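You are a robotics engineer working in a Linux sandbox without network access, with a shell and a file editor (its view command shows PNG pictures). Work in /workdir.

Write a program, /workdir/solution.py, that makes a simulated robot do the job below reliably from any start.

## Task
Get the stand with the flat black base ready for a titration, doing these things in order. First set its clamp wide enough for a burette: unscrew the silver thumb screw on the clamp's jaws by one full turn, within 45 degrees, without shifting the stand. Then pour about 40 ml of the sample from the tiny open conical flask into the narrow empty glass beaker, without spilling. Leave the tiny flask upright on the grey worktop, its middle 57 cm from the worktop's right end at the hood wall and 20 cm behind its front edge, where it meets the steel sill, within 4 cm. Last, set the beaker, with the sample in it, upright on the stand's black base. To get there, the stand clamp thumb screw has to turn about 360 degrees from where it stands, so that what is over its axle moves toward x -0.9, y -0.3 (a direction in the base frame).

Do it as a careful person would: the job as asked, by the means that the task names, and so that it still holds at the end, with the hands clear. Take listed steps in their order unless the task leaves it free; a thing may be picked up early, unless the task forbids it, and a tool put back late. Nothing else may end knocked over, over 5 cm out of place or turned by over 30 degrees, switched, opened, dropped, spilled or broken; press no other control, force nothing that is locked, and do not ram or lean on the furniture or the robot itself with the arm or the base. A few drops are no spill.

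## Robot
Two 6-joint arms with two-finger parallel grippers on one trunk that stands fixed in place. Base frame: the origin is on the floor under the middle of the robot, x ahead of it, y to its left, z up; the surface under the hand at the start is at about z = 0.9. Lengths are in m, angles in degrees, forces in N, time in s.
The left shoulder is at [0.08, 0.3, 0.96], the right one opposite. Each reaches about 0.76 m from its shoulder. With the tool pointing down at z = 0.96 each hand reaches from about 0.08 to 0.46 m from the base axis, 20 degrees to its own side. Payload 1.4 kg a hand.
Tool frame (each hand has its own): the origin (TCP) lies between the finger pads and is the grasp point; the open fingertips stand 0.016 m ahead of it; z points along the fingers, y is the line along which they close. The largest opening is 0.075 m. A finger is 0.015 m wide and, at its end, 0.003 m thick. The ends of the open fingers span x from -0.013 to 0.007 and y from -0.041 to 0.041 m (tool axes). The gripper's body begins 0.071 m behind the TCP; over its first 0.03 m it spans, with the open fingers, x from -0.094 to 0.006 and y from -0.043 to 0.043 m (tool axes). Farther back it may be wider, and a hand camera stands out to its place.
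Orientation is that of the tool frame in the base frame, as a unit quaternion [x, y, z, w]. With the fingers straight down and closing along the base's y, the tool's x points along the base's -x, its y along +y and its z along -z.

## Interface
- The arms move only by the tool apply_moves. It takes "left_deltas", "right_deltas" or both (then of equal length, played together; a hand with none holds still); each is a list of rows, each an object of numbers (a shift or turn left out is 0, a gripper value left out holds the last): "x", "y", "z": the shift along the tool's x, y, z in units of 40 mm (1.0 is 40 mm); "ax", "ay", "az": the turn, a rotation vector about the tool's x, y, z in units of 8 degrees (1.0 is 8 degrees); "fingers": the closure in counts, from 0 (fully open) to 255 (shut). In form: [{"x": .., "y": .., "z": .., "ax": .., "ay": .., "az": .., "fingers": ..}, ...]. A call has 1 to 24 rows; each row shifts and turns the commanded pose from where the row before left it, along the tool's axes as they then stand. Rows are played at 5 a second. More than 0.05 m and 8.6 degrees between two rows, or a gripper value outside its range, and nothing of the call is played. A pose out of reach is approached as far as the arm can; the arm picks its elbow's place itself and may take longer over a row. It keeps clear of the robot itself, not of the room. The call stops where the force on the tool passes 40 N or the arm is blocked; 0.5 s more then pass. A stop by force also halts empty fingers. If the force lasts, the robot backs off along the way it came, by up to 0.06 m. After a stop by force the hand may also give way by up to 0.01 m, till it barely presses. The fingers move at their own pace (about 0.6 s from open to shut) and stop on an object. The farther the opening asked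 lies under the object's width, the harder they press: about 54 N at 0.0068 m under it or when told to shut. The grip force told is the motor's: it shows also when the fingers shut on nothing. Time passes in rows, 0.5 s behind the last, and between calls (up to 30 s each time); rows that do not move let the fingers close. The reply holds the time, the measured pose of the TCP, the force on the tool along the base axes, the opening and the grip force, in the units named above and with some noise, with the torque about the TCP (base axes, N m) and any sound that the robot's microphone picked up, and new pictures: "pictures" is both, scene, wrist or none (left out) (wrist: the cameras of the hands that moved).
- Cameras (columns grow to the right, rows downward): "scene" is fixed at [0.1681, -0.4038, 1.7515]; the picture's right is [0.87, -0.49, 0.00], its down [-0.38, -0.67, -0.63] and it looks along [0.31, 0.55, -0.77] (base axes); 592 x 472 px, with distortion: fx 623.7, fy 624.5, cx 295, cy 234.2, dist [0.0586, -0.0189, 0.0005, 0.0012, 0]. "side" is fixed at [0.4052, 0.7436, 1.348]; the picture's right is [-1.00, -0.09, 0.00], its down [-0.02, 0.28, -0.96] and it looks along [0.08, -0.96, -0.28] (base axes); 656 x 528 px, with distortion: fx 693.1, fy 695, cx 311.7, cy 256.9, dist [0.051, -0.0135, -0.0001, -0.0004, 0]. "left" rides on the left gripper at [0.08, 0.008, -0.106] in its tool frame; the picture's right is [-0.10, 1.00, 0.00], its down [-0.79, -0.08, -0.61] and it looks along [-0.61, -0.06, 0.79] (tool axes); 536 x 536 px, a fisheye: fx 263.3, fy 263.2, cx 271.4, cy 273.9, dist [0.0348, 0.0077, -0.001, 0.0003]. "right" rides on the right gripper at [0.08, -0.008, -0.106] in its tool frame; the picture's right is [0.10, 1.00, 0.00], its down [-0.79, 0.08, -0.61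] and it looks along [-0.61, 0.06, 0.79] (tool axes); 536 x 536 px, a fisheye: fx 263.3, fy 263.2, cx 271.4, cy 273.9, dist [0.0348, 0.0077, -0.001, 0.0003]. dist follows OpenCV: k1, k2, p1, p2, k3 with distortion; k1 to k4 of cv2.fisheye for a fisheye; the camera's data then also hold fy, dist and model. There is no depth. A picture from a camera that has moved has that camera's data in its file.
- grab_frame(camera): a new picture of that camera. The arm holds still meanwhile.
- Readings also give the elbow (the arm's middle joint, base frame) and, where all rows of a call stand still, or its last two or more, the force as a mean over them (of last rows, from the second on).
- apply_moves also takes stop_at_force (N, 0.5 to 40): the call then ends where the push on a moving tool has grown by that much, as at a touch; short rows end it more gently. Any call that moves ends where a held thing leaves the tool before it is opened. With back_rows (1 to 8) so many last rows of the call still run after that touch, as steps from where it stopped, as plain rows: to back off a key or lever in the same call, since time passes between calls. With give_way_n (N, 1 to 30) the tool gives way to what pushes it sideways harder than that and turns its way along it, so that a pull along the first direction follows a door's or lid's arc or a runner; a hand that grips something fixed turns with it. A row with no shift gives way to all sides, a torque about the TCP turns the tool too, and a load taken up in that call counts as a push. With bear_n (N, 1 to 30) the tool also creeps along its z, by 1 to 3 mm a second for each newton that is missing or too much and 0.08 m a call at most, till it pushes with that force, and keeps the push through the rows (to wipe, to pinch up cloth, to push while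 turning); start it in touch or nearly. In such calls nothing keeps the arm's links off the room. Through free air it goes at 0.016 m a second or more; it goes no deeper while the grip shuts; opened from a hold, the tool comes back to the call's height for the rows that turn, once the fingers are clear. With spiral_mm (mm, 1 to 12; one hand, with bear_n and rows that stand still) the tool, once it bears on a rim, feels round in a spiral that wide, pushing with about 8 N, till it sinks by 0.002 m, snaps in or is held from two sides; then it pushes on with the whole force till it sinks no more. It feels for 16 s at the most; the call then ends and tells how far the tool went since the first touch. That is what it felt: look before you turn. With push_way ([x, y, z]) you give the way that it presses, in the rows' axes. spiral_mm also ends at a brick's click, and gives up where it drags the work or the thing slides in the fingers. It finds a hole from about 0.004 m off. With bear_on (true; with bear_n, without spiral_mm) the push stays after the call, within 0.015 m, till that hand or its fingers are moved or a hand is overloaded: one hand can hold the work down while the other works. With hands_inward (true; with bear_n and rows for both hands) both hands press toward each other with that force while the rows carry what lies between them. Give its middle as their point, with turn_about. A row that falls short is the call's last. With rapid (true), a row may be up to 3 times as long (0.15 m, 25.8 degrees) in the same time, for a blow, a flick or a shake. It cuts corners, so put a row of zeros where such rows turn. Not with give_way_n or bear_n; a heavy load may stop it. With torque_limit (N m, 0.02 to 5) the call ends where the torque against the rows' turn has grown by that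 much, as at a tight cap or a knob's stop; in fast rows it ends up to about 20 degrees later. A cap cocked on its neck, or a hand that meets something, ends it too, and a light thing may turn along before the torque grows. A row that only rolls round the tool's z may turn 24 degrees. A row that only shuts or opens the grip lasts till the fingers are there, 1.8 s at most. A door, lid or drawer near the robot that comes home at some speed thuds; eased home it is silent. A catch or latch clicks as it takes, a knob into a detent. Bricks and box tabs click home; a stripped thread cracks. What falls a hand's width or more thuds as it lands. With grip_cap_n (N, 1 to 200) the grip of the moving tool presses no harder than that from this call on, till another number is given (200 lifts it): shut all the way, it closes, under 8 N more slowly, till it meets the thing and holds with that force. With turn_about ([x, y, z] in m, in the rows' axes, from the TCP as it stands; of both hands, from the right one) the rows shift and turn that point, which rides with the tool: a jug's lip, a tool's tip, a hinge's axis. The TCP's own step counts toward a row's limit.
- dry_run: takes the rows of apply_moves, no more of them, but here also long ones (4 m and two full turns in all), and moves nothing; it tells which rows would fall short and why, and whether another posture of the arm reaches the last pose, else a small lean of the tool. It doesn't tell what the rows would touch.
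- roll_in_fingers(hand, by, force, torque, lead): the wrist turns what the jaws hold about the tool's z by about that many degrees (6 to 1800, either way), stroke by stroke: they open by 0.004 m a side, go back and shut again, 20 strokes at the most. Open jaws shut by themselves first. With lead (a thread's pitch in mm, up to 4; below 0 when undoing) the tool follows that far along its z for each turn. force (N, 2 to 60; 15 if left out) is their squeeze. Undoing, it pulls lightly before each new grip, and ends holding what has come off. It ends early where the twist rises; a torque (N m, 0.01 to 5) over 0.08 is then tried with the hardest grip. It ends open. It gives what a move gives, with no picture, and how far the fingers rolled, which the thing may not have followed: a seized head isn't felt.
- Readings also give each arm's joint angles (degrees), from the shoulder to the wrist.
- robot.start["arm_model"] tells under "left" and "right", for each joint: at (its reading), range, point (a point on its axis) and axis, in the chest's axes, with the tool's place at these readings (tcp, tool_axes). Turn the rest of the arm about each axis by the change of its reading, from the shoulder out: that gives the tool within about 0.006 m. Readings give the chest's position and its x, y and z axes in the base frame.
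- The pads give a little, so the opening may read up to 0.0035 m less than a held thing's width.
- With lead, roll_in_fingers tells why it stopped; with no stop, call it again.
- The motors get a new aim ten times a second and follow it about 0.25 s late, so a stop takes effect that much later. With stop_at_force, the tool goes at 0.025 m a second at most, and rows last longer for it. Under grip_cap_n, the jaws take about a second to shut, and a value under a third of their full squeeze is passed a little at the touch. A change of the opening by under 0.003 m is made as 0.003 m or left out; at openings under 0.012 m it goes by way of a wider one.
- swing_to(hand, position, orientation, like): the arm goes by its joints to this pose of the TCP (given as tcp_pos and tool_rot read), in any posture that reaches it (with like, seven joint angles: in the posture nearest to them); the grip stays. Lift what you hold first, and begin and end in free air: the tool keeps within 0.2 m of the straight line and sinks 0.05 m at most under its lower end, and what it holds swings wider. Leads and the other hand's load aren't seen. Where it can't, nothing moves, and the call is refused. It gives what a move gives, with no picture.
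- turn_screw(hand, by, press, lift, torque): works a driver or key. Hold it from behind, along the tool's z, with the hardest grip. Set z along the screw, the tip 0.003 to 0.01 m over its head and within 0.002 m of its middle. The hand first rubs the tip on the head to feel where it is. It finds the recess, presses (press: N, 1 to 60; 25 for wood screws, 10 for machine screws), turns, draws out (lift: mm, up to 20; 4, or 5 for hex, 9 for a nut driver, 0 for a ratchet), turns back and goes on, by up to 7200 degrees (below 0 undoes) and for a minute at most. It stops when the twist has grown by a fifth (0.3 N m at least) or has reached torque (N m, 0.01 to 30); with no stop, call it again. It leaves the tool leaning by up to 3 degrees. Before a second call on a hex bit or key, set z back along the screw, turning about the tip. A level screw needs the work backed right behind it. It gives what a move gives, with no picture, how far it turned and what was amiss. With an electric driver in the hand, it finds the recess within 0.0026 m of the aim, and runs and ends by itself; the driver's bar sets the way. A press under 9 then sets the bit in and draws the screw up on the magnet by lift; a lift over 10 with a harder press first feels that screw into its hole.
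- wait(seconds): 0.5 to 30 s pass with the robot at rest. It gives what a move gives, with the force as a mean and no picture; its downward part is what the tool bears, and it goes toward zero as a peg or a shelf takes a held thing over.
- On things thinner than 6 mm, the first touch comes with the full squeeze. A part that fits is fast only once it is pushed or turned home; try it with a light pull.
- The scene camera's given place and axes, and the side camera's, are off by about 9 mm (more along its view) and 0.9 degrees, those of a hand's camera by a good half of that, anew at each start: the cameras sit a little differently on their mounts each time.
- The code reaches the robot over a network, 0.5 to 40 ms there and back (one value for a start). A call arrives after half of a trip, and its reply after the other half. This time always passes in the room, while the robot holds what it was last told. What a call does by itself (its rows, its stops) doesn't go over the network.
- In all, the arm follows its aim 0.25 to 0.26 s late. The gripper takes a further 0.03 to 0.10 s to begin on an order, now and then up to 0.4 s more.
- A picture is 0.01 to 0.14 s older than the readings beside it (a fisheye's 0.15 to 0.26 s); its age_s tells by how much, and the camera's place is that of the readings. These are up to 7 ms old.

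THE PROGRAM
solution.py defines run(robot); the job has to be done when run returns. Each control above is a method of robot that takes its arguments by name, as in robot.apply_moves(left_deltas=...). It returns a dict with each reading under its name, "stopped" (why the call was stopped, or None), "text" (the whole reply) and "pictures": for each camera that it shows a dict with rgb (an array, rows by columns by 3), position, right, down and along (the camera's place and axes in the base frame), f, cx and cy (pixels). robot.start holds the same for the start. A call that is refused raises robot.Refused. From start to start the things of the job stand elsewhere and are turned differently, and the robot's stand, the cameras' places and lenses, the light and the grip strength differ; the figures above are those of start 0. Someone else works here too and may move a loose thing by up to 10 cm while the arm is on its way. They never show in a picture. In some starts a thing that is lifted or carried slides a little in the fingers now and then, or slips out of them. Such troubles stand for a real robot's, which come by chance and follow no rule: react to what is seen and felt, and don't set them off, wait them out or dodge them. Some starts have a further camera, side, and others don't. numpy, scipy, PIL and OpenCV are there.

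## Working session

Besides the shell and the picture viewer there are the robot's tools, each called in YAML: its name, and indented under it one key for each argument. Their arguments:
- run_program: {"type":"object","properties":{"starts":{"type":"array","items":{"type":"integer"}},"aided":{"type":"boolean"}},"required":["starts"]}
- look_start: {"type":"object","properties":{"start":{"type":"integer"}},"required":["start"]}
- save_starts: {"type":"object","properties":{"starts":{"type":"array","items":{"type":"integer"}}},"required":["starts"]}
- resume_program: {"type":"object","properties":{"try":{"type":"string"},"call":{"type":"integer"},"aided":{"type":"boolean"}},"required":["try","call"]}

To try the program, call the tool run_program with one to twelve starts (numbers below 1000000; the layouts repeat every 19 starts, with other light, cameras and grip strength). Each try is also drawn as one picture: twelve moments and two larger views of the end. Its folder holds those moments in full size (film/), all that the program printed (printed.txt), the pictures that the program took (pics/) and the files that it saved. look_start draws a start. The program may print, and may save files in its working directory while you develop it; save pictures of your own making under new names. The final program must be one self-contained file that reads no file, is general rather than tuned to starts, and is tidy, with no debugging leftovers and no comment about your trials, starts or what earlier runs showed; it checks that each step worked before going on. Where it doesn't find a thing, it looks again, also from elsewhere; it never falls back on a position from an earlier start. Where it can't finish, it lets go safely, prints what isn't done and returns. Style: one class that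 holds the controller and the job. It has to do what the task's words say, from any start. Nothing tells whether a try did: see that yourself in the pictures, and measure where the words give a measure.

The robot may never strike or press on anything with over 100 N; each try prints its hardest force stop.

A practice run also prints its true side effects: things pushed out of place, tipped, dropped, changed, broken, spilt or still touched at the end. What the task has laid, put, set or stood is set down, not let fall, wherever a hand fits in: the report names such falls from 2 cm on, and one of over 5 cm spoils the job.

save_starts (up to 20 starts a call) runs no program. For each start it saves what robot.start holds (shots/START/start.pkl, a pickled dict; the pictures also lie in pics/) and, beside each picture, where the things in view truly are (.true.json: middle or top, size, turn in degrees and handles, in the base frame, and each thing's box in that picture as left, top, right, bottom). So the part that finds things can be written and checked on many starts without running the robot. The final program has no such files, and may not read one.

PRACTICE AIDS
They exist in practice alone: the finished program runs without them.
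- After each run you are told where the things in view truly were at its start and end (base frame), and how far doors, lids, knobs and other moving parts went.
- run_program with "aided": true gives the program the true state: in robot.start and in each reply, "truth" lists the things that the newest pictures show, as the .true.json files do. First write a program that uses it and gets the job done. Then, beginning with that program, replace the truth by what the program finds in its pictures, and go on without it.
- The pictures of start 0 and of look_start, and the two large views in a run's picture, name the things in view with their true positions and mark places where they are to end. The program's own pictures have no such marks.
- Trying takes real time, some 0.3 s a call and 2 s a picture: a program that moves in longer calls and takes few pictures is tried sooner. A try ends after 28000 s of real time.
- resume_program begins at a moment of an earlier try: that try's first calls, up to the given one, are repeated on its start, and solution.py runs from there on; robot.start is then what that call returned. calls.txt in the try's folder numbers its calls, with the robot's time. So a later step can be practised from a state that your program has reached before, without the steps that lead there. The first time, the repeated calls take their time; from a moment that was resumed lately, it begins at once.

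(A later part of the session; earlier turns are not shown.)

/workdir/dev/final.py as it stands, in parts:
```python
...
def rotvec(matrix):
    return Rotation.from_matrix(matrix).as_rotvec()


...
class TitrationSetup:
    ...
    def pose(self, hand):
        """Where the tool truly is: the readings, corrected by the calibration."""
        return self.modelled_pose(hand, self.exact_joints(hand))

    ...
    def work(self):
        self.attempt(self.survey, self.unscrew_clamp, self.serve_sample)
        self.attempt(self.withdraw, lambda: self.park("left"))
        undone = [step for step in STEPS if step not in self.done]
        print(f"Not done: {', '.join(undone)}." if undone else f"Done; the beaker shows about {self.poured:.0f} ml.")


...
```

run_program:
  starts: [206,207,208,209,210,211,212,213,214,215]

```text
start 206: the program ran to its end; ended at 512 s after 338 calls; force stops 0; side effects: none; picture: runs/024_start206/film.png
truly, at the start (base frame, m): stand clamp thumb screw middle [0.607, -0.092, 1.11], turned to 0.0 degrees (shut 0.0, open 720.0); tiny conical flask middle [0.55, 0.151, 0.953], turned 49.0 degrees; narrow beaker middle [0.545, 0.05, 0.941], turned -84.0 degrees; hood worktop middle [0.775, 0.905, 0.885], turned -90.0 degrees; retort stand base top [0.567, -0.087, 0.919], turned -90.0 degrees; spare hose middle [0.477, -0.26, 0.892]; heat knob middle [0.479, 0.335, 0.966], turned to 0.0 degrees (shut 0.0, open 270.0); stir knob middle [0.479, 0.24, 0.966], turned to 90.0 degrees (shut 0.0, open 270.0); pliers middle [0.521, -0.341, 0.907], turned 173.0 degrees; pliers handle middle [0.507, -0.368, 0.907], turned to -0.0 degrees (shut 0.0, open 24.0); pump plug middle [0.341, -0.505, 0.985], turned -117.0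 degrees; hotplate power switch middle [0.549, 0.208, 0.929], turned to 11.0 degrees (shut -11.0, open 11.0); hotplate stirrer middle [0.563, 0.288, 1.15], turned -90.0 degrees; white wipe middle [0.542, -0.436, 0.901], its own corners [[0.486, -0.409, 0.901], [0.489, -0.409, 0.902], [0.598, -0.412, 0.902], [0.595, -0.412, 0.901]], 55% lying open; cold water valve middle [0.33, -0.501, 1.135], turned to 180.0 degrees (shut 0.0, open 180.0); filter flask middle [0.63, -0.321, 0.975], turned -90.0 degrees
truly, at the end (base frame, m): stand clamp thumb screw middle [0.606, -0.092, 1.11], turned to 358.7 degrees (shut 0.0, open 720.0); tiny conical flask middle [0.655, 0.107, 0.953], turned 39.0 degrees; narrow beaker middle [0.553, -0.079, 0.961], turned -84.0 degrees; hood worktop middle [0.775, 0.905, 0.885], turned -90.0 degrees; retort stand base top [0.567, -0.087, 0.919], turned -90.0 degrees; cold water valve middle [0.33, -0.501, 1.135], turned to 180.0 degrees (shut 0.0, open 180.0); air valve middle [0.33, -0.501, 1.209], turned to -0.0 degrees (shut 0.0, open 180.0); pump plug middle [0.341, -0.505, 0.985], turned -117.0 degrees; nitrogen valve middle [0.33, -0.501, 1.279], turned to -0.0 degrees (shut 0.0, open 180.0); heat knob middle [0.479, 0.335, 0.966], turned to 0.0 degrees (shut 0.0, open 270.0); stir knob middle [0.479, 0.24, 0.966], turned to 90.0 degrees (shut 0.0, open 270.0); spare hose middle [0.477, -0.26, 0.892]; pliers handle middle [0.507, -0.368, 0.907], turned to -0.0 degrees (shut 0.0, open 24.0); pliers middle [0.521, -0.341, 0.907], turned 173.0 degrees; large flask middle [0.598, 0.29, 1.101], turned -104.0 degrees; thermometer middle [0.598, 0.286, 1.166], turned -135.0 degrees
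truly, parts that move: stand clamp thumb screw turns from 0 (shut) to 720 (open) degrees: 0 at the start, 0 to 358.7 on the way, 358.7 at the end; heat knob turns from 0 (shut) to 270 (open) degrees: 0 at the start, 0 to 0 on the way, 0 at the end; stir knob turns from 0 (shut) to 270 (open) degrees: 90 at the start, 90 to 90 on the way, 90 at the end; pliers handle turns from 0 (shut) to 24 (open) degrees: -0 at the start, -0 to -0 on the way, -0 at the end; hotplate power switch turns from -11 (shut) to 11 (open) degrees: 11 at the start, 11 to 11 on the way, 11 at the end; cold water valve turns from 0 (shut) to 180 (open) degrees: 180 at the start, 180 to 180 on the way, 180 at the end; air valve turns from 0 (shut) to 180 (open) degrees: -0 at the start, -0 to -0 on the way, -0 at the end; nitrogen valve turns from 0 (shut) to 180 (open) degrees: -0 at the start, -0 to -0 on the way, -0 at the end
Done; the beaker shows about 39 ml.

start 207: the program ran to its end; ended at 554 s after 360 calls; force stops 0; side effects: none; picture: runs/024_start207/film.png
truly, at the start (base frame, m): stand clamp thumb screw middle [0.557, -0.092, 1.11], turned to 0.0 degrees (shut 0.0, open 720.0); tiny conical flask middle [0.5, 0.162, 0.953], turned 173.0 degrees; narrow beaker middle [0.442, 0.062, 0.941], turned -109.0 degrees; hood worktop middle [0.725, 0.905, 0.885], turned -90.0 degrees; retort stand base top [0.517, -0.087, 0.919], turned -90.0 degrees; pliers middle [0.471, -0.341, 0.907], turned 173.0 degrees; spare hose middle [0.427, -0.26, 0.892]; pliers handle middle [0.457, -0.368, 0.907], turned to -0.0 degrees (shut 0.0, open 24.0); funnel adaptor middle [0.58, -0.329, 1.059], turned -90.0 degrees; filter flask middle [0.58, -0.321, 0.975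], turned -90.0 degrees; funnel clamp middle [0.58, -0.366, 1.09], turned -90.0 degrees; white wipe middle [0.492, -0.436, 0.901], its own corners [[0.436, -0.409, 0.901], [0.439, -0.409, 0.902], [0.548, -0.412, 0.902], [0.545, -0.412, 0.901]], 55% lying open; filter cake middle [0.58, -0.322, 1.146], turned -47.0 degrees; filter funnel middle [0.58, -0.322, 1.167], turned -62.0 degrees; pump plug middle [0.291, -0.505, 0.985], turned -117.0 degrees; spout cap middle [0.615, -0.414, 1.032], turned -172.0 degrees
truly, at the end (base frame, m): stand clamp thumb screw middle [0.557, -0.092, 1.11], turned to 290.3 degrees (shut 0.0, open 720.0); tiny conical flask middle [0.5, 0.162, 0.953], turned 173.0 degrees; narrow beaker middle [0.442, 0.062, 0.941], turned -109.0 degrees; hood worktop middle [0.725, 0.905, 0.885], turned -90.0 degrees; retort stand base top [0.517, -0.088, 0.919], turned -90.0 degrees; cold water valve middle [0.28, -0.501, 1.135], turned to 180.0 degrees (shut 0.0, open 180.0); air valve middle [0.28, -0.501, 1.209], turned to -0.0 degrees (shut 0.0, open 180.0); heat knob middle [0.429, 0.335, 0.966], turned to 0.0 degrees (shut 0.0, open 270.0); stir knob middle [0.429, 0.24, 0.966], turned to 90.0 degrees (shut 0.0, open 270.0); pump plug middle [0.291, -0.505, 0.985], turned -117.0 degrees; nitrogen valve middle [0.28, -0.501, 1.279], turned to -0.0 degrees (shut 0.0, open 180.0); spare hose middle [0.427, -0.26, 0.892]; pliers middle [0.471, -0.341, 0.907], turned 173.0 degrees; pliers handle middle [0.457, -0.368, 0.907], turned to -0.0 degrees (shut 0.0, open 24.0); large flask middle [0.548, 0.29, 1.101], turned -104.0 degrees; thermometer middle [0.548, 0.286, 1.166], turned -135.0 degrees
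truly, parts that move: stand clamp thumb screw turns from 0 (shut) to 720 (open) degrees: 0 at the start, 0 to 320.2 on the way, 290.3 at the end; pliers handle turns from 0 (shut) to 24 (open) degrees: -0 at the start, -0 to -0 on the way, -0 at the end; cold water valve turns from 0 (shut) to 180 (open) degrees: 180 at the start, 180 to 180 on the way, 180 at the end; air valve turns from 0 (shut) to 180 (open) degrees: -0 at the start, -0 to -0 on the way, -0 at the end; heat knob turns from 0 (shut) to 270 (open) degrees: 0 at the start, 0 to 0 on the way, 0 at the end; stir knob turns from 0 (shut) to 270 (open) degrees: 90 at the start, 90 to 90 on the way, 90 at the end; stand clamp jaw turns from 0 (shut) to 55 (open) degrees: 0.1 at the start, 0.1 to 0.1 on the way, 0.1 at the end; hotplate power switch turns from -11 (shut) to 11 (open) degrees: 11 at the start, 11 to 11 on the way, 11 at the end
Stopping, since the thumb screw has turned by 295 degrees.
Not done: unscrewing the clamp, pouring the sample, placing the flask, placing the beaker.

start 208: the program ran to its end; ended at 492 s after 323 calls; force stops 0; side effects: none; picture: runs/024_start208/film.png
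truly, at the start (base frame, m): stand clamp thumb screw middle [0.557, -0.092, 1.11], turned to 0.0 degrees (shut 0.0, open 720.0); tiny conical flask middle [0.478, 0.146, 0.953], turned -14.0 degrees; narrow beaker middle [0.469, 0.056, 0.941], turned -99.0 degrees; hood worktop middle [0.725, 0.905, 0.885], turned -90.0 degrees; retort stand base top [0.517, -0.087, 0.919], turned -90.0 degrees; pliers middle [0.471, -0.341, 0.907], turned 173.0 degrees; spare hose middle [0.427, -0.26, 0.892]; pliers handle middle [0.457, -0.368, 0.907], turned to -0.0 degrees (shut 0.0, open 24.0); funnel adaptor middle [0.58, -0.329, 1.059], turned -90.0 degrees; filter flask middle [0.58, -0.321, 0.975], turned -90.0 degrees; funnel clamp middle [0.58, -0.366, 1.09], turned -90.0 degrees; white wipe middle [0.492, -0.436, 0.901], its own corners [[0.436, -0.409, 0.901], [0.439, -0.409, 0.902], [0.548, -0.412, 0.902], [0.545, -0.412, 0.901]], 55% lying open; filter funnel middle [0.58, -0.322, 1.167], turned -62.0 degrees; pump plug middle [0.291, -0.505, 0.985], turned -117.0 degrees; spout cap middle [0.615, -0.414, 1.032], turned -172.0 degrees; heat knob middle [0.429, 0.335, 0.966], turned to 0.0 degrees (shut 0.0, open 270.0)
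truly, at the end (base frame, m): stand clamp thumb screw middle [0.557, -0.092, 1.11], turned to 362.7 degrees (shut 0.0, open 720.0); tiny conical flask middle [0.598, 0.106, 0.953], turned -9.0 degrees; narrow beaker middle [0.506, -0.084, 0.961], turned -98.0 degrees; hood worktop middle [0.725, 0.905, 0.885], turned -90.0 degrees; retort stand base top [0.517, -0.087, 0.919], turned -90.0 degrees; cold water valve middle [0.28, -0.501, 1.135], turned to 180.0 degrees (shut 0.0, open 180.0); air valve middle [0.28, -0.501, 1.209], turned to -0.0 degrees (shut 0.0, open 180.0); heat knob middle [0.429, 0.335, 0.966], turned to 0.0 degrees (shut 0.0, open 270.0); stir knob middle [0.429, 0.24, 0.966], turned to 90.0 degrees (shut 0.0, open 270.0); nitrogen valve middle [0.28, -0.501, 1.279], turned to -0.0 degrees (shut 0.0, open 180.0); pump plug middle [0.291, -0.505, 0.985], turned -117.0 degrees; spare hose middle [0.427, -0.26, 0.892]; pliers middle [0.471, -0.341, 0.907], turned 173.0 degrees; pliers handle middle [0.457, -0.368, 0.907], turned to -0.0 degrees (shut 0.0, open 24.0); large flask middle [0.548, 0.29, 1.101], turned -104.0 degrees; thermometer middle [0.548, 0.286, 1.166], turned -135.0 degrees
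truly, parts that move: stand clamp thumb screw turns from 0 (shut) to 720 (open) degrees: 0 at the start, 0 to 362.7 on the way, 362.7 at the end; pliers handle turns from 0 (shut) to 24 (open) degrees: -0 at the start, -0 to -0 on the way, -0 at the end; heat knob turns from 0 (shut) to 270 (open) degrees: 0 at the start, 0 to 0 on the way, 0 at the end; air valve turns from 0 (shut) to 180 (open) degrees: -0 at the start, -0 to -0 on the way, -0 at the end; nitrogen valve turns from 0 (shut) to 180 (open) degrees: -0 at the start, -0 to -0 on the way, -0 at the end; stir knob turns from 0 (shut) to 270 (open) degrees: 90 at the start, 90 to 90 on the way, 90 at the end; cold water valve turns from 0 (shut) to 180 (open) degrees: 180 at the start, 180 to 180 on the way, 180 at the end; stand clamp jaw turns from 0 (shut) to 55 (open) degrees: 0.1 at the start, 0.1 to 0.1 on the way, 0.1 at the end
Done; the beaker shows about 39 ml.

start 209: the program ran to its end; ended at 538 s after 344 calls; force stops 0; side effects: none; picture: runs/024_start209/film.png
truly, at the start (base frame, m): stand clamp thumb screw middle [0.557, -0.092, 1.11], turned to 0.0 degrees (shut 0.0, open 720.0); tiny conical flask middle [0.46, 0.15, 0.953], turned -90.0 degrees; narrow beaker middle [0.447, 0.059, 0.941], turned -32.0 degrees; hood worktop middle [0.725, 0.905, 0.885], turned -90.0 degrees; retort stand base top [0.517, -0.087, 0.919], turned -90.0 degrees; heat knob middle [0.429, 0.335, 0.966], turned to 0.0 degrees (shut 0.0, open 270.0); pliers middle [0.471, -0.341, 0.907], turned 173.0 degrees; spare hose middle [0.427, -0.26, 0.892]; stir knob middle [0.429, 0.24, 0.966], turned to 90.0 degrees (shut 0.0, open 270.0); pliers handle middle [0.457, -0.368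, 0.907], turned to -0.0 degrees (shut 0.0, open 24.0); funnel adaptor middle [0.58, -0.329, 1.059], turned -90.0 degrees; filter flask middle [0.58, -0.321, 0.975], turned -90.0 degrees; funnel clamp middle [0.58, -0.366, 1.09], turned -90.0 degrees; white wipe middle [0.492, -0.436, 0.901], its own corners [[0.436, -0.409, 0.901], [0.439, -0.409, 0.902], [0.548, -0.412, 0.902], [0.545, -0.412, 0.901]], 55% lying open; filter funnel middle [0.58, -0.322, 1.167], turned -62.0 degrees; hotplate stirrer middle [0.513, 0.288, 1.15], turned -90.0 degrees
truly, at the end (base frame, m): stand clamp thumb screw middle [0.557, -0.092, 1.11], turned to 347.1 degrees (shut 0.0, open 720.0); tiny conical flask middle [0.619, 0.102, 0.953], turned -108.0 degrees; narrow beaker middle [0.503, -0.077, 0.961], turned -31.0 degrees; hood worktop middle [0.725, 0.905, 0.885], turned -90.0 degrees; retort stand base top [0.517, -0.087, 0.919], turned -90.0 degrees; cold water valve middle [0.28, -0.501, 1.135], turned to 180.0 degrees (shut 0.0, open 180.0); air valve middle [0.28, -0.501, 1.209], turned to -0.0 degrees (shut 0.0, open 180.0); heat knob middle [0.429, 0.335, 0.966], turned to 0.0 degrees (shut 0.0, open 270.0); stir knob middle [0.429, 0.24, 0.966], turned to 90.0 degrees (shut 0.0, open 270.0); nitrogen valve middle [0.28, -0.501, 1.279], turned to -0.0 degrees (shut 0.0, open 180.0); pump plug middle [0.291, -0.505, 0.985], turned -117.0 degrees; large flask middle [0.548, 0.29, 1.101], turned -104.0 degrees; spare hose middle [0.427, -0.26, 0.892]; thermometer middle [0.548, 0.286, 1.166], turned -135.0 degrees; pliers handle middle [0.457, -0.368, 0.907], turned to -0.0 degrees (shut 0.0, open 24.0); pliers middle [0.471, -0.341, 0.907], turned 173.0 degrees
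truly, parts that move: stand clamp thumb screw turns from 0 (shut) to 720 (open) degrees: 0 at the start, 0 to 347.1 on the way, 347.1 at the end; heat knob turns from 0 (shut) to 270 (open) degrees: 0 at the start, 0 to 0 on the way, 0 at the end; stir knob turns from 0 (shut) to 270 (open) degrees: 90 at the start, 90 to 90 on the way, 90 at the end; pliers handle turns from 0 (shut) to 24 (open) degrees: -0 at the start, -0 to -0 on the way, -0 at the end; cold water valve turns from 0 (shut) to 180 (open) degrees: 180 at the start, 180 to 180 on the way, 180 at the end; air valve turns from 0 (shut) to 180 (open) degrees: -0 at the start, -0 to -0 on the way, -0 at the end; stand clamp jaw turns from 0 (shut) to 55 (open) degrees: 0.1 at the start, 0.1 to 0.1 on the way, 0.1 at the end; hotplate power switch turns from -11 (shut) to 11 (open) degrees: 11 at the start, 11 to 11 on the way, 11 at the end
Done; the beaker shows about 44 ml.

start 210: the program ran to its end; ended at 526 s after 339 calls; force stops 0; side effects: none; picture: runs/024_start210/film.png
truly, at the start (base frame, m): stand clamp thumb screw middle [0.607, -0.142, 1.11], turned to 0.0 degrees (shut 0.0, open 720.0); tiny conical flask middle [0.51, 0.1, 0.953], turned -90.0 degrees; narrow beaker middle [0.49, 0.012, 0.941], turned 2.0 degrees; hood worktop middle [0.775, 0.855, 0.885], turned -90.0 degrees; retort stand base top [0.567, -0.137, 0.919], turned -90.0 degrees; spare hose middle [0.477, -0.319, 0.891]; stir knob middle [0.479, 0.19, 0.966], turned to 90.0 degrees (shut 0.0, open 270.0); pliers middle [0.521, -0.391, 0.907], turned 173.0 degrees; pliers handle middle [0.507, -0.418, 0.907], turned to -0.0 degrees (shut 0.0, open 24.0); hotplate stirrer middle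 [0.563, 0.238, 1.15], turned -90.0 degrees; pump plug middle [0.341, -0.555, 0.985], turned -117.0 degrees; white wipe middle [0.542, -0.486, 0.901], its own corners [[0.486, -0.459, 0.901], [0.489, -0.459, 0.902], [0.598, -0.462, 0.902], [0.595, -0.462, 0.901]], 55% lying open; filter flask middle [0.63, -0.371, 0.975], turned -90.0 degrees; retort stand middle [0.579, -0.115, 1.21], turned -90.0 degrees; large flask middle [0.598, 0.24, 1.101], turned -104.0 degrees; cold water valve middle [0.33, -0.551, 1.135], turned to 180.0 degrees (shut 0.0, open 180.0)
truly, at the end (base frame, m): stand clamp thumb screw middle [0.607, -0.142, 1.11], turned to 367.4 degrees (shut 0.0, open 720.0); tiny conical flask middle [0.654, 0.065, 0.953], turned -83.0 degrees; narrow beaker middle [0.556, -0.13, 0.961], turned -2.0 degrees; hood worktop middle [0.775, 0.855, 0.885], turned -90.0 degrees; retort stand base top [0.567, -0.137, 0.919], turned -90.0 degrees; cold water valve middle [0.33, -0.551, 1.135], turned to 180.0 degrees (shut 0.0, open 180.0); heat knob middle [0.479, 0.285, 0.966], turned to 0.0 degrees (shut 0.0, open 270.0); air valve middle [0.33, -0.551, 1.209], turned to -0.0 degrees (shut 0.0, open 180.0); stir knob middle [0.479, 0.19, 0.966], turned to 90.0 degrees (shut 0.0, open 270.0); nitrogen valve middle [0.33, -0.551, 1.279], turned to -0.0 degrees (shut 0.0, open 180.0); pump plug middle [0.341, -0.555, 0.985], turned -117.0 degrees; spare hose middle [0.477, -0.319, 0.891]; pliers middle [0.521, -0.391, 0.907], turned 173.0 degrees; pliers handle middle [0.507, -0.418, 0.907], turned to -0.0 degrees (shut 0.0, open 24.0); large flask middle [0.598, 0.24, 1.101], turned -104.0 degrees; thermometer middle [0.598, 0.236, 1.166], turned -135.0 degrees
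truly, parts that move: stand clamp thumb screw turns from 0 (shut) to 720 (open) degrees: 0 at the start, 0 to 367.4 on the way, 367.4 at the end; stir knob turns from 0 (shut) to 270 (open) degrees: 90 at the start, 90 to 90 on the way, 90 at the end; pliers handle turns from 0 (shut) to 24 (open) degrees: -0 at the start, -0 to -0 on the way, -0 at the end; cold water valve turns from 0 (shut) to 180 (open) degrees: 180 at the start, 180 to 180 on the way, 180 at the end; air valve turns from 0 (shut) to 180 (open) degrees: -0 at the start, -0 to -0 on the way, -0 at the end; nitrogen valve turns from 0 (shut) to 180 (open) degrees: -0 at the start, -0 to -0 on the way, -0 at the end; heat knob turns from 0 (shut) to 270 (open) degrees: 0 at the start, 0 to 0 on the way, 0 at the end; stand clamp jaw turns from 0 (shut) to 55 (open) degrees: 0.1 at the start, 0.1 to 0.1 on the way, 0.1 at the end
Done; the beaker shows about 43 ml.

start 211: the program ran to its end; ended at 538 s after 349 calls; force stops 0; side effects: none; picture: runs/024_start211/film.png
truly, at the start (base frame, m): stand clamp thumb screw middle [0.607, -0.042, 1.11], turned to 0.0 degrees (shut 0.0, open 720.0); tiny conical flask middle [0.514, 0.205, 0.953], turned 108.0 degrees; narrow beaker middle [0.478, 0.106, 0.941], turned -178.0 degrees; hood worktop middle [0.775, 0.955, 0.885], turned -90.0 degrees; retort stand base top [0.567, -0.037, 0.919], turned -90.0 degrees; spare hose middle [0.477, -0.21, 0.892]; stir knob middle [0.479, 0.29, 0.966], turned to 90.0 degrees (shut 0.0, open 270.0); pump plug middle [0.341, -0.455, 0.985], turned -117.0 degrees; pliers handle middle [0.507, -0.318, 0.907], turned to -0.0 degrees (shut 0.0, open 24.0); pliers middle [0.521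, -0.291, 0.907], turned 173.0 degrees; heat knob middle [0.479, 0.385, 0.966], turned to 0.0 degrees (shut 0.0, open 270.0); white wipe middle [0.542, -0.386, 0.901], its own corners [[0.486, -0.359, 0.901], [0.489, -0.359, 0.902], [0.598, -0.362, 0.902], [0.595, -0.362, 0.901]], 55% lying open; hotplate stirrer middle [0.563, 0.338, 1.15], turned -90.0 degrees; cold water valve middle [0.33, -0.451, 1.135], turned to 180.0 degrees (shut 0.0, open 180.0); vacuum hose middle [0.366, -0.531, 0.706]; filter flask middle [0.63, -0.271, 0.975], turned -90.0 degrees
truly, at the end (base frame, m): stand clamp thumb screw middle [0.606, -0.043, 1.11], turned to 358.3 degrees (shut 0.0, open 720.0); tiny conical flask middle [0.65, 0.162, 0.953], turned 97.0 degrees; narrow beaker middle [0.555, -0.032, 0.961], turned 162.0 degrees; hood worktop middle [0.775, 0.955, 0.885], turned -90.0 degrees; retort stand base top [0.567, -0.038, 0.919], turned -90.0 degrees; cold water valve middle [0.33, -0.451, 1.135], turned to 180.0 degrees (shut 0.0, open 180.0); air valve middle [0.33, -0.451, 1.209], turned to -0.0 degrees (shut 0.0, open 180.0); pump plug middle [0.341, -0.455, 0.985], turned -117.0 degrees; nitrogen valve middle [0.33, -0.451, 1.279], turned to -0.0 degrees (shut 0.0, open 180.0); stir knob middle [0.479, 0.29, 0.966], turned to 90.0 degrees (shut 0.0, open 270.0); heat knob middle [0.479, 0.385, 0.966], turned to 0.0 degrees (shut 0.0, open 270.0); spare hose middle [0.477, -0.21, 0.892]; pliers handle middle [0.507, -0.318, 0.907], turned to -0.0 degrees (shut 0.0, open 24.0); pliers middle [0.521, -0.291, 0.907], turned 173.0 degrees; second hood grey valve middle [0.346, -0.635, 1.108], turned to 0.0 degrees (shut 0.0, open 180.0); second hood black valve middle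 [0.346, -0.635, 1.186], turned to 0.0 degrees (shut 0.0, open 180.0)
truly, parts that move: stand clamp thumb screw turns from 0 (shut) to 720 (open) degrees: 0 at the start, 0 to 358.3 on the way, 358.3 at the end; stir knob turns from 0 (shut) to 270 (open) degrees: 90 at the start, 90 to 90 on the way, 90 at the end; pliers handle turns from 0 (shut) to 24 (open) degrees: -0 at the start, -0 to -0 on the way, -0 at the end; heat knob turns from 0 (shut) to 270 (open) degrees: 0 at the start, 0 to 0 on the way, 0 at the end; cold water valve turns from 0 (shut) to 180 (open) degrees: 180 at the start, 180 to 180 on the way, 180 at the end; air valve turns from 0 (shut) to 180 (open) degrees: -0 at the start, -0 to -0 on the way, -0 at the end; nitrogen valve turns from 0 (shut) to 180 (open) degrees: -0 at the start, -0 to -0 on the way, -0 at the end; stand clamp jaw turns from 0 (shut) to 55 (open) degrees: 0.1 at the start, 0.1 to 0.1 on the way, 0.1 at the end
Done; the beaker shows about 38 ml.

start 212: the program ran to its end; ended at 503 s after 327 calls; force stops 0; side effects: none; picture: runs/024_start212/film.png
truly, at the start (base frame, m): stand clamp thumb screw middle [0.557, -0.092, 1.11], turned to 0.0 degrees (shut 0.0, open 720.0); tiny conical flask middle [0.517, 0.15, 0.953], turned 113.0 degrees; narrow beaker middle [0.447, 0.055, 0.941], turned -4.0 degrees; hood worktop middle [0.725, 0.905, 0.885], turned -90.0 degrees; retort stand base top [0.517, -0.087, 0.919], turned -90.0 degrees; spare hose middle [0.427, -0.26, 0.892]; pliers middle [0.471, -0.341, 0.907], turned 173.0 degrees; pliers handle middle [0.457, -0.368, 0.907], turned to -0.0 degrees (shut 0.0, open 24.0); funnel adaptor middle [0.58, -0.329, 1.059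], turned -90.0 degrees; filter flask middle [0.58, -0.321, 0.975], turned -90.0 degrees; funnel clamp middle [0.58, -0.366, 1.09], turned -90.0 degrees; white wipe middle [0.492, -0.436, 0.901], its own corners [[0.436, -0.409, 0.901], [0.439, -0.409, 0.902], [0.548, -0.412, 0.902], [0.545, -0.412, 0.901]], 55% lying open; filter funnel middle [0.58, -0.322, 1.167], turned -62.0 degrees; pump plug middle [0.291, -0.505, 0.985], turned -117.0 degrees; spout cap middle [0.615, -0.414, 1.032], turned -172.0 degrees; heat knob middle [0.429, 0.335, 0.966], turned to 0.0 degrees (shut 0.0, open 270.0)
truly, at the end (base frame, m): stand clamp thumb screw middle [0.557, -0.092, 1.11], turned to 357.0 degrees (shut 0.0, open 720.0); tiny conical flask middle [0.609, 0.101, 0.953], turned 103.0 degrees; narrow beaker middle [0.502, -0.084, 0.961], turned -3.0 degrees; hood worktop middle [0.725, 0.905, 0.885], turned -90.0 degrees; retort stand base top [0.518, -0.087, 0.919], turned -90.0 degrees; cold water valve middle [0.28, -0.501, 1.135], turned to 180.0 degrees (shut 0.0, open 180.0); air valve middle [0.28, -0.501, 1.209], turned to -0.0 degrees (shut 0.0, open 180.0); heat knob middle [0.429, 0.335, 0.966], turned to 0.0 degrees (shut 0.0, open 270.0); stir knob middle [0.429, 0.24, 0.966], turned to 90.0 degrees (shut 0.0, open 270.0); nitrogen valve middle [0.28, -0.501, 1.279], turned to -0.0 degrees (shut 0.0, open 180.0); pump plug middle [0.291, -0.505, 0.985], turned -117.0 degrees; spare hose middle [0.427, -0.26, 0.892]; large flask middle [0.548, 0.29, 1.101], turned -104.0 degrees; pliers middle [0.471, -0.341, 0.907], turned 173.0 degrees; thermometer middle [0.548, 0.286, 1.166], turned -135.0 degrees; pliers handle middle [0.457, -0.368, 0.907], turned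 to -0.0 degrees (shut 0.0, open 24.0)
truly, parts that move: stand clamp thumb screw turns from 0 (shut) to 720 (open) degrees: 0 at the start, 0 to 357 on the way, 357 at the end; pliers handle turns from 0 (shut) to 24 (open) degrees: -0 at the start, -0 to -0 on the way, -0 at the end; heat knob turns from 0 (shut) to 270 (open) degrees: 0 at the start, 0 to 0 on the way, 0 at the end; cold water valve turns from 0 (shut) to 180 (open) degrees: 180 at the start, 180 to 180 on the way, 180 at the end; air valve turns from 0 (shut) to 180 (open) degrees: -0 at the start, -0 to -0 on the way, -0 at the end; stir knob turns from 0 (shut) to 270 (open) degrees: 90 at the start, 90 to 90 on the way, 90 at the end; stand clamp jaw turns from 0 (shut) to 55 (open) degrees: 0.1 at the start, 0.1 to 0.1 on the way, 0.1 at the end; hotplate power switch turns from -11 (shut) to 11 (open) degrees: 11 at the start, 11 to 11 on the way, 11 at the end
Done; the beaker shows about 37 ml.

start 213: the program ran to its end; ended at 586 s after 378 calls; force stops 0; side effects: none; picture: runs/024_start213/film.png
truly, at the start (base frame, m): stand clamp thumb screw middle [0.557, -0.192, 1.11], turned to 0.0 degrees (shut 0.0, open 720.0); tiny conical flask middle [0.481, 0.051, 0.953], turned -65.0 degrees; narrow beaker middle [0.474, -0.044, 0.941], turned -76.0 degrees; hood worktop middle [0.725, 0.805, 0.885], turned -90.0 degrees; retort stand base top [0.517, -0.187, 0.919], turned -90.0 degrees; heat knob middle [0.429, 0.235, 0.966], turned to 0.0 degrees (shut 0.0, open 270.0); pump plug middle [0.291, -0.605, 0.985], turned -117.0 degrees; cold water valve middle [0.28, -0.601, 1.135], turned to 180.0 degrees (shut 0.0, open 180.0); stir knob middle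 [0.429, 0.14, 0.966], turned to 90.0 degrees (shut 0.0, open 270.0); air valve middle [0.28, -0.601, 1.209], turned to -0.0 degrees (shut 0.0, open 180.0); pliers handle middle [0.457, -0.468, 0.907], turned to -0.0 degrees (shut 0.0, open 24.0); spare hose middle [0.427, -0.36, 0.892]; hotplate stirrer middle [0.513, 0.188, 1.15], turned -90.0 degrees; pliers middle [0.471, -0.441, 0.907], turned 173.0 degrees; large flask middle [0.548, 0.19, 1.101], turned -104.0 degrees; hotplate power switch middle [0.499, 0.108, 0.929], turned to 11.0 degrees (shut -11.0, open 11.0)
truly, at the end (base frame, m): stand clamp thumb screw middle [0.557, -0.192, 1.11], turned to 368.3 degrees (shut 0.0, open 720.0); tiny conical flask middle [0.6, 0.004, 0.953], turned -56.0 degrees; narrow beaker middle [0.5, -0.182, 0.961], turned -76.0 degrees; hood worktop middle [0.725, 0.805, 0.885], turned -90.0 degrees; retort stand base top [0.517, -0.187, 0.919], turned -90.0 degrees; heat knob middle [0.429, 0.235, 0.966], turned to 0.0 degrees (shut 0.0, open 270.0); stir knob middle [0.429, 0.14, 0.966], turned to 90.0 degrees (shut 0.0, open 270.0); spare hose middle [0.427, -0.36, 0.892]; stand clamp jaw middle [0.527, -0.174, 1.109], turned to 0.1 degrees (shut 0.0, open 55.0); cold water valve middle [0.28, -0.601, 1.135], turned to 180.0 degrees (shut 0.0, open 180.0); air valve middle [0.28, -0.601, 1.209], turned to -0.0 degrees (shut 0.0, open 180.0); large flask middle [0.548, 0.19, 1.101], turned -104.0 degrees; thermometer middle [0.548, 0.186, 1.166], turned -135.0 degrees; pliers middle [0.471, -0.441, 0.907], turned 173.0 degrees; pump plug middle [0.291, -0.605, 0.985], turned -117.0 degrees; pliers handle middle [0.457, -0.468, 0.907], turned to -0.0 degrees (shut 0.0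, open 24.0)
truly, parts that move: stand clamp thumb screw turns from 0 (shut) to 720 (open) degrees: 0 at the start, 0 to 368.3 on the way, 368.3 at the end; heat knob turns from 0 (shut) to 270 (open) degrees: 0 at the start, 0 to 0 on the way, 0 at the end; cold water valve turns from 0 (shut) to 180 (open) degrees: 180 at the start, 180 to 180 on the way, 180 at the end; stir knob turns from 0 (shut) to 270 (open) degrees: 90 at the start, 90 to 90 on the way, 90 at the end; air valve turns from 0 (shut) to 180 (open) degrees: -0 at the start, -0 to -0 on the way, -0 at the end; pliers handle turns from 0 (shut) to 24 (open) degrees: -0 at the start, -0 to -0 on the way, -0 at the end; hotplate power switch turns from -11 (shut) to 11 (open) degrees: 11 at the start, 11 to 11 on the way, 11 at the end; nitrogen valve turns from 0 (shut) to 180 (open) degrees: -0 at the start, -0 to -0 on the way, -0 at the end
Beginning the step anew, since the flask has slid in the fingers.
Done; the beaker shows about 40 ml.

start 214: the program ran to its end; ended at 531 s after 345 calls; force stops 0; side effects: none; picture: runs/024_start214/film.png
truly, at the start (base frame, m): stand clamp thumb screw middle [0.607, -0.042, 1.11], turned to 0.0 degrees (shut 0.0, open 720.0); tiny conical flask middle [0.51, 0.2, 0.953], turned -90.0 degrees; narrow beaker middle [0.498, 0.118, 0.941], turned 173.0 degrees; hood worktop middle [0.775, 0.955, 0.885], turned -90.0 degrees; retort stand base top [0.567, -0.037, 0.919], turned -90.0 degrees; stir knob middle [0.479, 0.29, 0.966], turned to 90.0 degrees (shut 0.0, open 270.0); pump plug middle [0.341, -0.455, 0.985], turned -117.0 degrees; spare hose middle [0.477, -0.21, 0.892]; pliers handle middle [0.507, -0.318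, 0.907], turned to -0.0 degrees (shut 0.0, open 24.0); heat knob middle [0.479, 0.385, 0.966], turned to 0.0 degrees (shut 0.0, open 270.0); pliers middle [0.521, -0.291, 0.907], turned 173.0 degrees; white wipe middle [0.542, -0.386, 0.901], its own corners [[0.486, -0.359, 0.901], [0.489, -0.359, 0.902], [0.598, -0.362, 0.902], [0.595, -0.362, 0.901]], 55% lying open; hotplate stirrer middle [0.563, 0.338, 1.15], turned -90.0 degrees; cold water valve middle [0.33, -0.451, 1.135], turned to 180.0 degrees (shut 0.0, open 180.0); vacuum hose middle [0.366, -0.531, 0.706]; filter flask middle [0.63, -0.271, 0.975], turned -90.0 degrees
truly, at the end (base frame, m): stand clamp thumb screw middle [0.606, -0.042, 1.11], turned to 362.0 degrees (shut 0.0, open 720.0); tiny conical flask middle [0.666, 0.152, 0.953], turned -76.0 degrees; narrow beaker middle [0.554, -0.033, 0.961], turned 173.0 degrees; hood worktop middle [0.775, 0.955, 0.885], turned -90.0 degrees; retort stand base top [0.567, -0.037, 0.919], turned -90.0 degrees; cold water valve middle [0.33, -0.451, 1.135], turned to 180.0 degrees (shut 0.0, open 180.0); air valve middle [0.33, -0.451, 1.209], turned to -0.0 degrees (shut 0.0, open 180.0); nitrogen valve middle [0.33, -0.451, 1.279], turned to -0.0 degrees (shut 0.0, open 180.0); pump plug middle [0.341, -0.455, 0.985], turned -117.0 degrees; stir knob middle [0.479, 0.29, 0.966], turned to 90.0 degrees (shut 0.0, open 270.0); heat knob middle [0.479, 0.385, 0.966], turned to 0.0 degrees (shut 0.0, open 270.0); spare hose middle [0.477, -0.21, 0.892]; pliers handle middle [0.507, -0.318, 0.907], turned to -0.0 degrees (shut 0.0, open 24.0); second hood grey valve middle [0.346, -0.635, 1.108], turned to 0.0 degrees (shut 0.0, open 180.0); pliers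 middle [0.521, -0.291, 0.907], turned 173.0 degrees; large flask middle [0.598, 0.34, 1.101], turned -104.0 degrees
truly, parts that move: stand clamp thumb screw turns from 0 (shut) to 720 (open) degrees: 0 at the start, 0 to 362 on the way, 362 at the end; stir knob turns from 0 (shut) to 270 (open) degrees: 90 at the start, 90 to 90 on the way, 90 at the end; pliers handle turns from 0 (shut) to 24 (open) degrees: -0 at the start, -0 to -0 on the way, -0 at the end; heat knob turns from 0 (shut) to 270 (open) degrees: 0 at the start, 0 to 0 on the way, 0 at the end; cold water valve turns from 0 (shut) to 180 (open) degrees: 180 at the start, 180 to 180 on the way, 180 at the end; air valve turns from 0 (shut) to 180 (open) degrees: -0 at the start, -0 to -0 on the way, -0 at the end; nitrogen valve turns from 0 (shut) to 180 (open) degrees: -0 at the start, -0 to -0 on the way, -0 at the end; stand clamp jaw turns from 0 (shut) to 55 (open) degrees: 0.1 at the start, 0.1 to 0.1 on the way, 0.1 at the end
Done; the beaker shows about 42 ml.

start 215: the program ran to its end; ended at 524 s after 345 calls; force stops 0; side effects: none; picture: runs/024_start215/film.png
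truly, at the start (base frame, m): stand clamp thumb screw middle [0.607, -0.142, 1.11], turned to 0.0 degrees (shut 0.0, open 720.0); tiny conical flask middle [0.578, 0.11, 0.953], turned -3.0 degrees; narrow beaker middle [0.491, 0.031, 0.941], turned -20.0 degrees; hood worktop middle [0.775, 0.855, 0.885], turned -90.0 degrees; retort stand base top [0.567, -0.137, 0.919], turned -90.0 degrees; spare hose middle [0.477, -0.313, 0.891]; heat knob middle [0.479, 0.285, 0.966], turned to 0.0 degrees (shut 0.0, open 270.0); stir knob middle [0.479, 0.19, 0.966], turned to 90.0 degrees (shut 0.0, open 270.0); pliers middle [0.521, -0.391, 0.907], turned 173.0 degrees; pliers handle middle [0.507, -0.418, 0.907], turned to -0.0 degrees (shut 0.0, open 24.0); hotplate stirrer middle [0.563, 0.238, 1.15], turned -90.0 degrees; hotplate power switch middle [0.549, 0.158, 0.929], turned to 11.0 degrees (shut -11.0, open 11.0); white wipe middle [0.542, -0.486, 0.901], its own corners [[0.486, -0.459, 0.901], [0.489, -0.459, 0.902], [0.598, -0.462, 0.902], [0.595, -0.462, 0.901]], 55% lying open; filter flask middle [0.63, -0.371, 0.975], turned -90.0 degrees; retort stand middle [0.579, -0.115, 1.21], turned -90.0 degrees; large flask middle [0.598, 0.24, 1.101], turned -104.0 degrees
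truly, at the end (base frame, m): stand clamp thumb screw middle [0.606, -0.143, 1.11], turned to 367.4 degrees (shut 0.0, open 720.0); tiny conical flask middle [0.664, 0.055, 0.953], turned -13.0 degrees; narrow beaker middle [0.555, -0.133, 0.961], turned -20.0 degrees; hood worktop middle [0.775, 0.855, 0.885], turned -90.0 degrees; retort stand base top [0.567, -0.138, 0.919], turned -90.0 degrees; cold water valve middle [0.33, -0.551, 1.135], turned to 180.0 degrees (shut 0.0, open 180.0); air valve middle [0.33, -0.551, 1.209], turned to -0.0 degrees (shut 0.0, open 180.0); heat knob middle [0.479, 0.285, 0.966], turned to 0.0 degrees (shut 0.0, open 270.0); stir knob middle [0.479, 0.19, 0.966], turned to 90.0 degrees (shut 0.0, open 270.0); nitrogen valve middle [0.33, -0.551, 1.279], turned to -0.0 degrees (shut 0.0, open 180.0); pump plug middle [0.341, -0.555, 0.985], turned -117.0 degrees; spare hose middle [0.477, -0.313, 0.891]; large flask middle [0.598, 0.24, 1.101], turned -104.0 degrees; pliers middle [0.521, -0.391, 0.907], turned 173.0 degrees; thermometer middle [0.598, 0.236, 1.166], turned -135.0 degrees; pliers handle middle [0.507, -0.418, 0.907], turned to -0.0 degrees (shut 0.0, open 24.0)
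truly, parts that move: stand clamp thumb screw turns from 0 (shut) to 720 (open) degrees: 0 at the start, 0 to 367.4 on the way, 367.4 at the end; heat knob turns from 0 (shut) to 270 (open) degrees: 0 at the start, 0 to 0 on the way, 0 at the end; stir knob turns from 0 (shut) to 270 (open) degrees: 90 at the start, 90 to 90 on the way, 90 at the end; pliers handle turns from 0 (shut) to 24 (open) degrees: -0 at the start, -0 to -0 on the way, -0 at the end; hotplate power switch turns from -11 (shut) to 11 (open) degrees: 11 at the start, 11 to 11 on the way, 11 at the end; cold water valve turns from 0 (shut) to 180 (open) degrees: 180 at the start, 180 to 180 on the way, 180 at the end; air valve turns from 0 (shut) to 180 (open) degrees: -0 at the start, -0 to -0 on the way, -0 at the end; nitrogen valve turns from 0 (shut) to 180 (open) degrees: -0 at the start, -0 to -0 on the way, -0 at the end
Done; the beaker shows about 42 ml.
```

```bash
cd /workdir/dev; cat > wrap.py <<'E'


GLASS = False
import pickle as _pk
np.set_printoptions(precision=4,suppress=True,linewidth=200)
class Rec:
    def __init__(s,robot):
        s.r=robot; s.start=robot.start; s.Refused=robot.Refused; s.f=open('log.pkl','wb'); _pk.dump(robot.start,s.f); s.n=0
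    def __getattr__(s,name):
        def f(**kw):
            r=getattr(s.r,name)(**kw); s.n+=1; _pk.dump((name,kw,r),s.f); s.f.flush(); return r
        return f
_dbg=[None]
def say(*a):
    if _dbg[0] is None: _dbg[0]=open('dbg.txt','w')
    print(*a,file=_dbg[0],flush=True)
def tr(j,name='stand clamp thumb screw'):
    for t in j.reading.get('truth') or []:
        if t['name']==name: return t
    return {}
class Dev(TitrationSetup):
    def plan_screw(self):
        super().plan_screw(); say('stroke',self.stroke)
    def locate_wing(self,views,reach):
        w=self.wing; a,s=super().locate_wing(views,reach); say('wing',a,round(s,2),((self.wing-w)*1000).round(1),'true',tr(self).get('now'),tr(self).get('centre')); return a,s
    def make_stroke(self,angle,wanted):
        say('STROKE angle',angle,'wanted',wanted,'call',self.robot.n); g=super().make_stroke(angle,wanted); say('   gone',round(float(g),1)); return g
    def approach(self,hand,before,p,R,within):
        super().approach(hand,before,p,R,within); say('   miss',((self.pose(hand)[0]-p)@R*1000).round(1),np.degrees(rotvec(R.T@self.pose(hand)[1])).round(1))
    def grip(self,hand,force):
        w=super().grip(hand,force); say('   grip',w,self.reading[hand+'_grip_force']); return w
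    def follow(self,hand,poses,**o):
        ok=super().follow(hand,poses,**o)
        if o or not ok: say('   follow',len(poses),ok,self.reading['stopped'],self.reading[hand+'_grip_width'],self.reading[hand+'_contact_force'],((self.pose(hand)[0]-poses[-1][0])@poses[-1][1]*1000).round(1))
        return ok
    def serve_sample(self):
        if GLASS: super().serve_sample()
def run(robot):
    Dev(Rec(robot)).work()
E
cat final.py wrap.py > ../solution.py; python3 -m py_compile ../solution.py
```

```text
(no output)
```

run_program:
  starts: [207]
  aided: true

```text
start 207: the program ran to its end; ended at 272 s after 170 calls; force stops 0; side effects: none; picture: runs/025_start207/film.png
truly, at the start (base frame, m): stand clamp thumb screw middle [0.557, -0.092, 1.11], turned to 0.0 degrees (shut 0.0, open 720.0); tiny conical flask middle [0.5, 0.162, 0.953], turned 173.0 degrees; narrow beaker middle [0.442, 0.062, 0.941], turned -109.0 degrees; hood worktop middle [0.725, 0.905, 0.885], turned -90.0 degrees; retort stand base top [0.517, -0.087, 0.919], turned -90.0 degrees; pliers middle [0.471, -0.341, 0.907], turned 173.0 degrees; spare hose middle [0.427, -0.26, 0.892]; pliers handle middle [0.457, -0.368, 0.907], turned to -0.0 degrees (shut 0.0, open 24.0); funnel adaptor middle [0.58, -0.329, 1.059], turned -90.0 degrees; filter flask middle [0.58, -0.321, 0.975], turned -90.0 degrees; funnel clamp middle [0.58, -0.366, 1.09], turned -90.0 degrees; white wipe middle [0.492, -0.436, 0.901], its own corners [[0.436, -0.409, 0.901], [0.439, -0.409, 0.902], [0.548, -0.412, 0.902], [0.545, -0.412, 0.901]], 55% lying open; filter cake middle [0.58, -0.322, 1.146], turned -47.0 degrees; filter funnel middle [0.58, -0.322, 1.167], turned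 -62.0 degrees; pump plug middle [0.291, -0.505, 0.985], turned -117.0 degrees; spout cap middle [0.615, -0.414, 1.032], turned -172.0 degrees
truly, at the end (base frame, m): stand clamp thumb screw middle [0.557, -0.093, 1.11], turned to 362.3 degrees (shut 0.0, open 720.0); tiny conical flask middle [0.5, 0.162, 0.953], turned 173.0 degrees; narrow beaker middle [0.442, 0.062, 0.941], turned -109.0 degrees; hood worktop middle [0.725, 0.905, 0.885], turned -90.0 degrees; retort stand base top [0.517, -0.088, 0.919], turned -90.0 degrees; cold water valve middle [0.28, -0.501, 1.135], turned to 180.0 degrees (shut 0.0, open 180.0); air valve middle [0.28, -0.501, 1.209], turned to -0.0 degrees (shut 0.0, open 180.0); heat knob middle [0.429, 0.335, 0.966], turned to 0.0 degrees (shut 0.0, open 270.0); pump plug middle [0.291, -0.505, 0.985], turned -117.0 degrees; stir knob middle [0.429, 0.24, 0.966], turned to 90.0 degrees (shut 0.0, open 270.0); nitrogen valve middle [0.28, -0.501, 1.279], turned to -0.0 degrees (shut 0.0, open 180.0); spare hose middle [0.427, -0.26, 0.892]; pliers middle [0.471, -0.341, 0.907], turned 173.0 degrees; pliers handle middle [0.457, -0.368, 0.907], turned to -0.0 degrees (shut 0.0, open 24.0); large flask middle [0.548, 0.29, 1.101], turned -104.0 degrees; thermometer middle [0.548, 0.286, 1.166], turned -135.0 degrees
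truly, parts that move: stand clamp thumb screw turns from 0 (shut) to 720 (open) degrees: 0 at the start, 0 to 362.3 on the way, 362.3 at the end; pliers handle turns from 0 (shut) to 24 (open) degrees: -0 at the start, -0 to -0 on the way, -0 at the end; cold water valve turns from 0 (shut) to 180 (open) degrees: 180 at the start, 180 to 180 on the way, 180 at the end; air valve turns from 0 (shut) to 180 (open) degrees: -0 at the start, -0 to -0 on the way, -0 at the end; heat knob turns from 0 (shut) to 270 (open) degrees: 0 at the start, 0 to 0 on the way, 0 at the end; stir knob turns from 0 (shut) to 270 (open) degrees: 90 at the start, 90 to 90 on the way, 90 at the end; stand clamp jaw turns from 0 (shut) to 55 (open) degrees: 0.1 at the start, 0.1 to 0.1 on the way, 0.1 at the end; hotplate power switch turns from -11 (shut) to 11 (open) degrees: 11 at the start, 11 to 11 on the way, 11 at the end
Not done: pouring the sample, placing the flask, placing the beaker.
```

```bash
cd /workdir/dev; cp final.py ../solution.py; cut -c1-200 ../runs/025_start207/dbg.txt | head -70
```

```text
stroke namespace(angles=(41, np.int64(92), np.int64(122)), rises=(np.int64(54), np.int64(94), np.int64(101)))
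wing 160 0.58 [ 1.  -0.5  1. ] true 0.0 [0.557, -0.092, 1.11]
STROKE angle 160 wanted 360.0 call 73
   miss [ 0.5  0.1 -0.5] [ 0.2  0.  -0.1]
   grip 0.0053 14.2
   follow 28 True None 0.0053 [-2.4, 1.2, 1.3] [ 6.3  1.5 -1.4]
   gone 141.0
wing 120 0.56 [-2.   0.   2.5] true 140.1 [0.557, -0.092, 1.11]
STROKE angle 300.0 wanted 220.0 call 91
   miss [0.6 1.6 1.4] [-0.   0.1  0.2]
   grip 0.0211 15.5
   follow 20 True None 0.0211 [4.1, 2.5, 2.3] [4.2 0.1 0.3]
   gone 46.7
wing 100 0.54 [-2.   0.5  2. ] true 195.9 [0.556, -0.092, 1.11]
wing 175 0.58 [ 4.  -0.5 -6. ] true 195.9 [0.556, -0.092, 1.11]
STROKE angle 355.0 wanted 165.0 call 131
   miss [ 0.4  0.6 -2.3] [ 0.  -0.1  0.1]
   grip 0.0043 12.8
   follow 28 True None 0.0053 [-0.9, 1.9, 2.6] [ 6.3  1.  -1.2]
   gone 126.0
wing 120 0.57 [0.5 0.  1. ] true 320.1 [0.556, -0.092, 1.11]
STROKE angle 480.0 wanted 40.0 call 149
   miss [-1.8 -1.8  0.9] [ 0.6 -0.  -0.6]
   grip 0.0213 12.2
   follow 16 True None 0.0211 [2.2, 0.7, 2.4] [ 1.8 -0.2  0.4]
   gone 32.0
wing 160 0.56 [ 0.  -0.5 -0.5] true 362.3 [0.557, -0.093, 1.11]
```

```bash
cd /workdir/dev; export OMP_NUM_THREADS=1; ls ../runs/024_start207/ ; ls ../runs/024_start207/pics | grep png | tr '\n' ' ' | sed 's/.png//g; s/_right/r/g; s/_left/l/g'; echo; cat ../runs/024_start207/pics/$(ls ../runs/024_start207/pics | grep json | tail -1) | head -c 600; cat vw.py
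```

```text
calls.txt
film
film.png
pics
printed.txt
solution.py
000l 000r 000_scene 000_side 006l 010l 013l 017l 020l 024l 028l 031l 036r 040r 043r 047r 050r 054r 058r 061r 069r 073r 076r 080r 083r 087r 104r 107r 111r 126r 129r 133r 146r 150r 153r 166r 169r 172r 187r 190r 193r 206r 209r 212r 224r 227r 231r 243r 246r 249r 261r 264r 268r 280r 283r 286r 298r 301r 304r 316r 319r 322r 334r 337r 340r 352r 355r 358r 375r 378r 381r 393r 396r 399r 
{"position": [0.5465, -0.2521, 1.1149], "right": [-0.7132, -0.0812, -0.6963], "down": [-0.6719, -0.204, 0.712], "along": [-0.1999, 0.9755, 0.091], "f": 263.3, "cx": 271.4, "cy": 273.9, "fy": 263.2, "dist": [0.0348, 0.0077, -0.001, 0.0003], "model": "fisheye", "age_s": 0.189}from lib import *
_D={}
def getlog(run):
    if run not in _D: _D[run]=pickle.load(open(run+'/log.pkl','rb'))
    return _D[run]
VS=pickle.load(open('/workdir/dev/views.pkl','rb'))
def view(run,i):
    v=[v for v in VS if v['run'].endswith(run) and v['i']==i][0]
    return Cam(getlog(v['run'])['log'][i]['pic']).moved(v['R'],v['p'])
def rect(c,o,u,v,ur,vr,res,grid=0.01,gain=1.0,label=''):
    us=np.arange(ur[0],ur[1],res); vs=np.arange(vr[1],vr[0],-res)
    P=np.asarray(o,float)+us[None,:,None]*np.asarray(u,float)+vs[:,None,None]*np.asarray(v,float)
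    uv=c.proj(P).astype(np.float32); im=cv2.remap(np.ascontiguousarray(c.rgb[...,::-1]),uv[...,0],uv[...,1],cv2.INTER_CUBIC)
    im=(255*(im/255.)**(1/gain)).astype(np.uint8)
    if grid:
        for a in np.arange(np.ceil(ur[0]/grid),ur[1]/grid):
            for b in np.arange(np.ceil(vr[0]/grid),vr[1]/grid):
                x,y=int(round((a*grid-ur[0])/res)),int(round((vr[1]-b*grid)/res))
                cv2.circle(im,(x,y),2 if a%5==0 and b%5==0 else 1,(0,0,255) if a==0 or b==0 else (0,255,0),-1)
    cv2.putText(im,label,(4,16),0,0.5,(0,255,255),1)
    return im
def tile(T,name='a',W=1900):
    h=max(t.shape[0] for t in T); w=max(t.shape[1] for t in T); n=max(1,min(len(T),W//w))
    M=np.zeros((h*((len(T)+n-1)//n),w*n,3),np.uint8)
    for j,t in enumerate(T): M[h*(j//n):h*(j//n)+t.shape[0],w*(j%n):w*(j%n)+t.shape[1]]=t
    cv2.imwrite(f'/workdir/pics/{name}.png',M)
```

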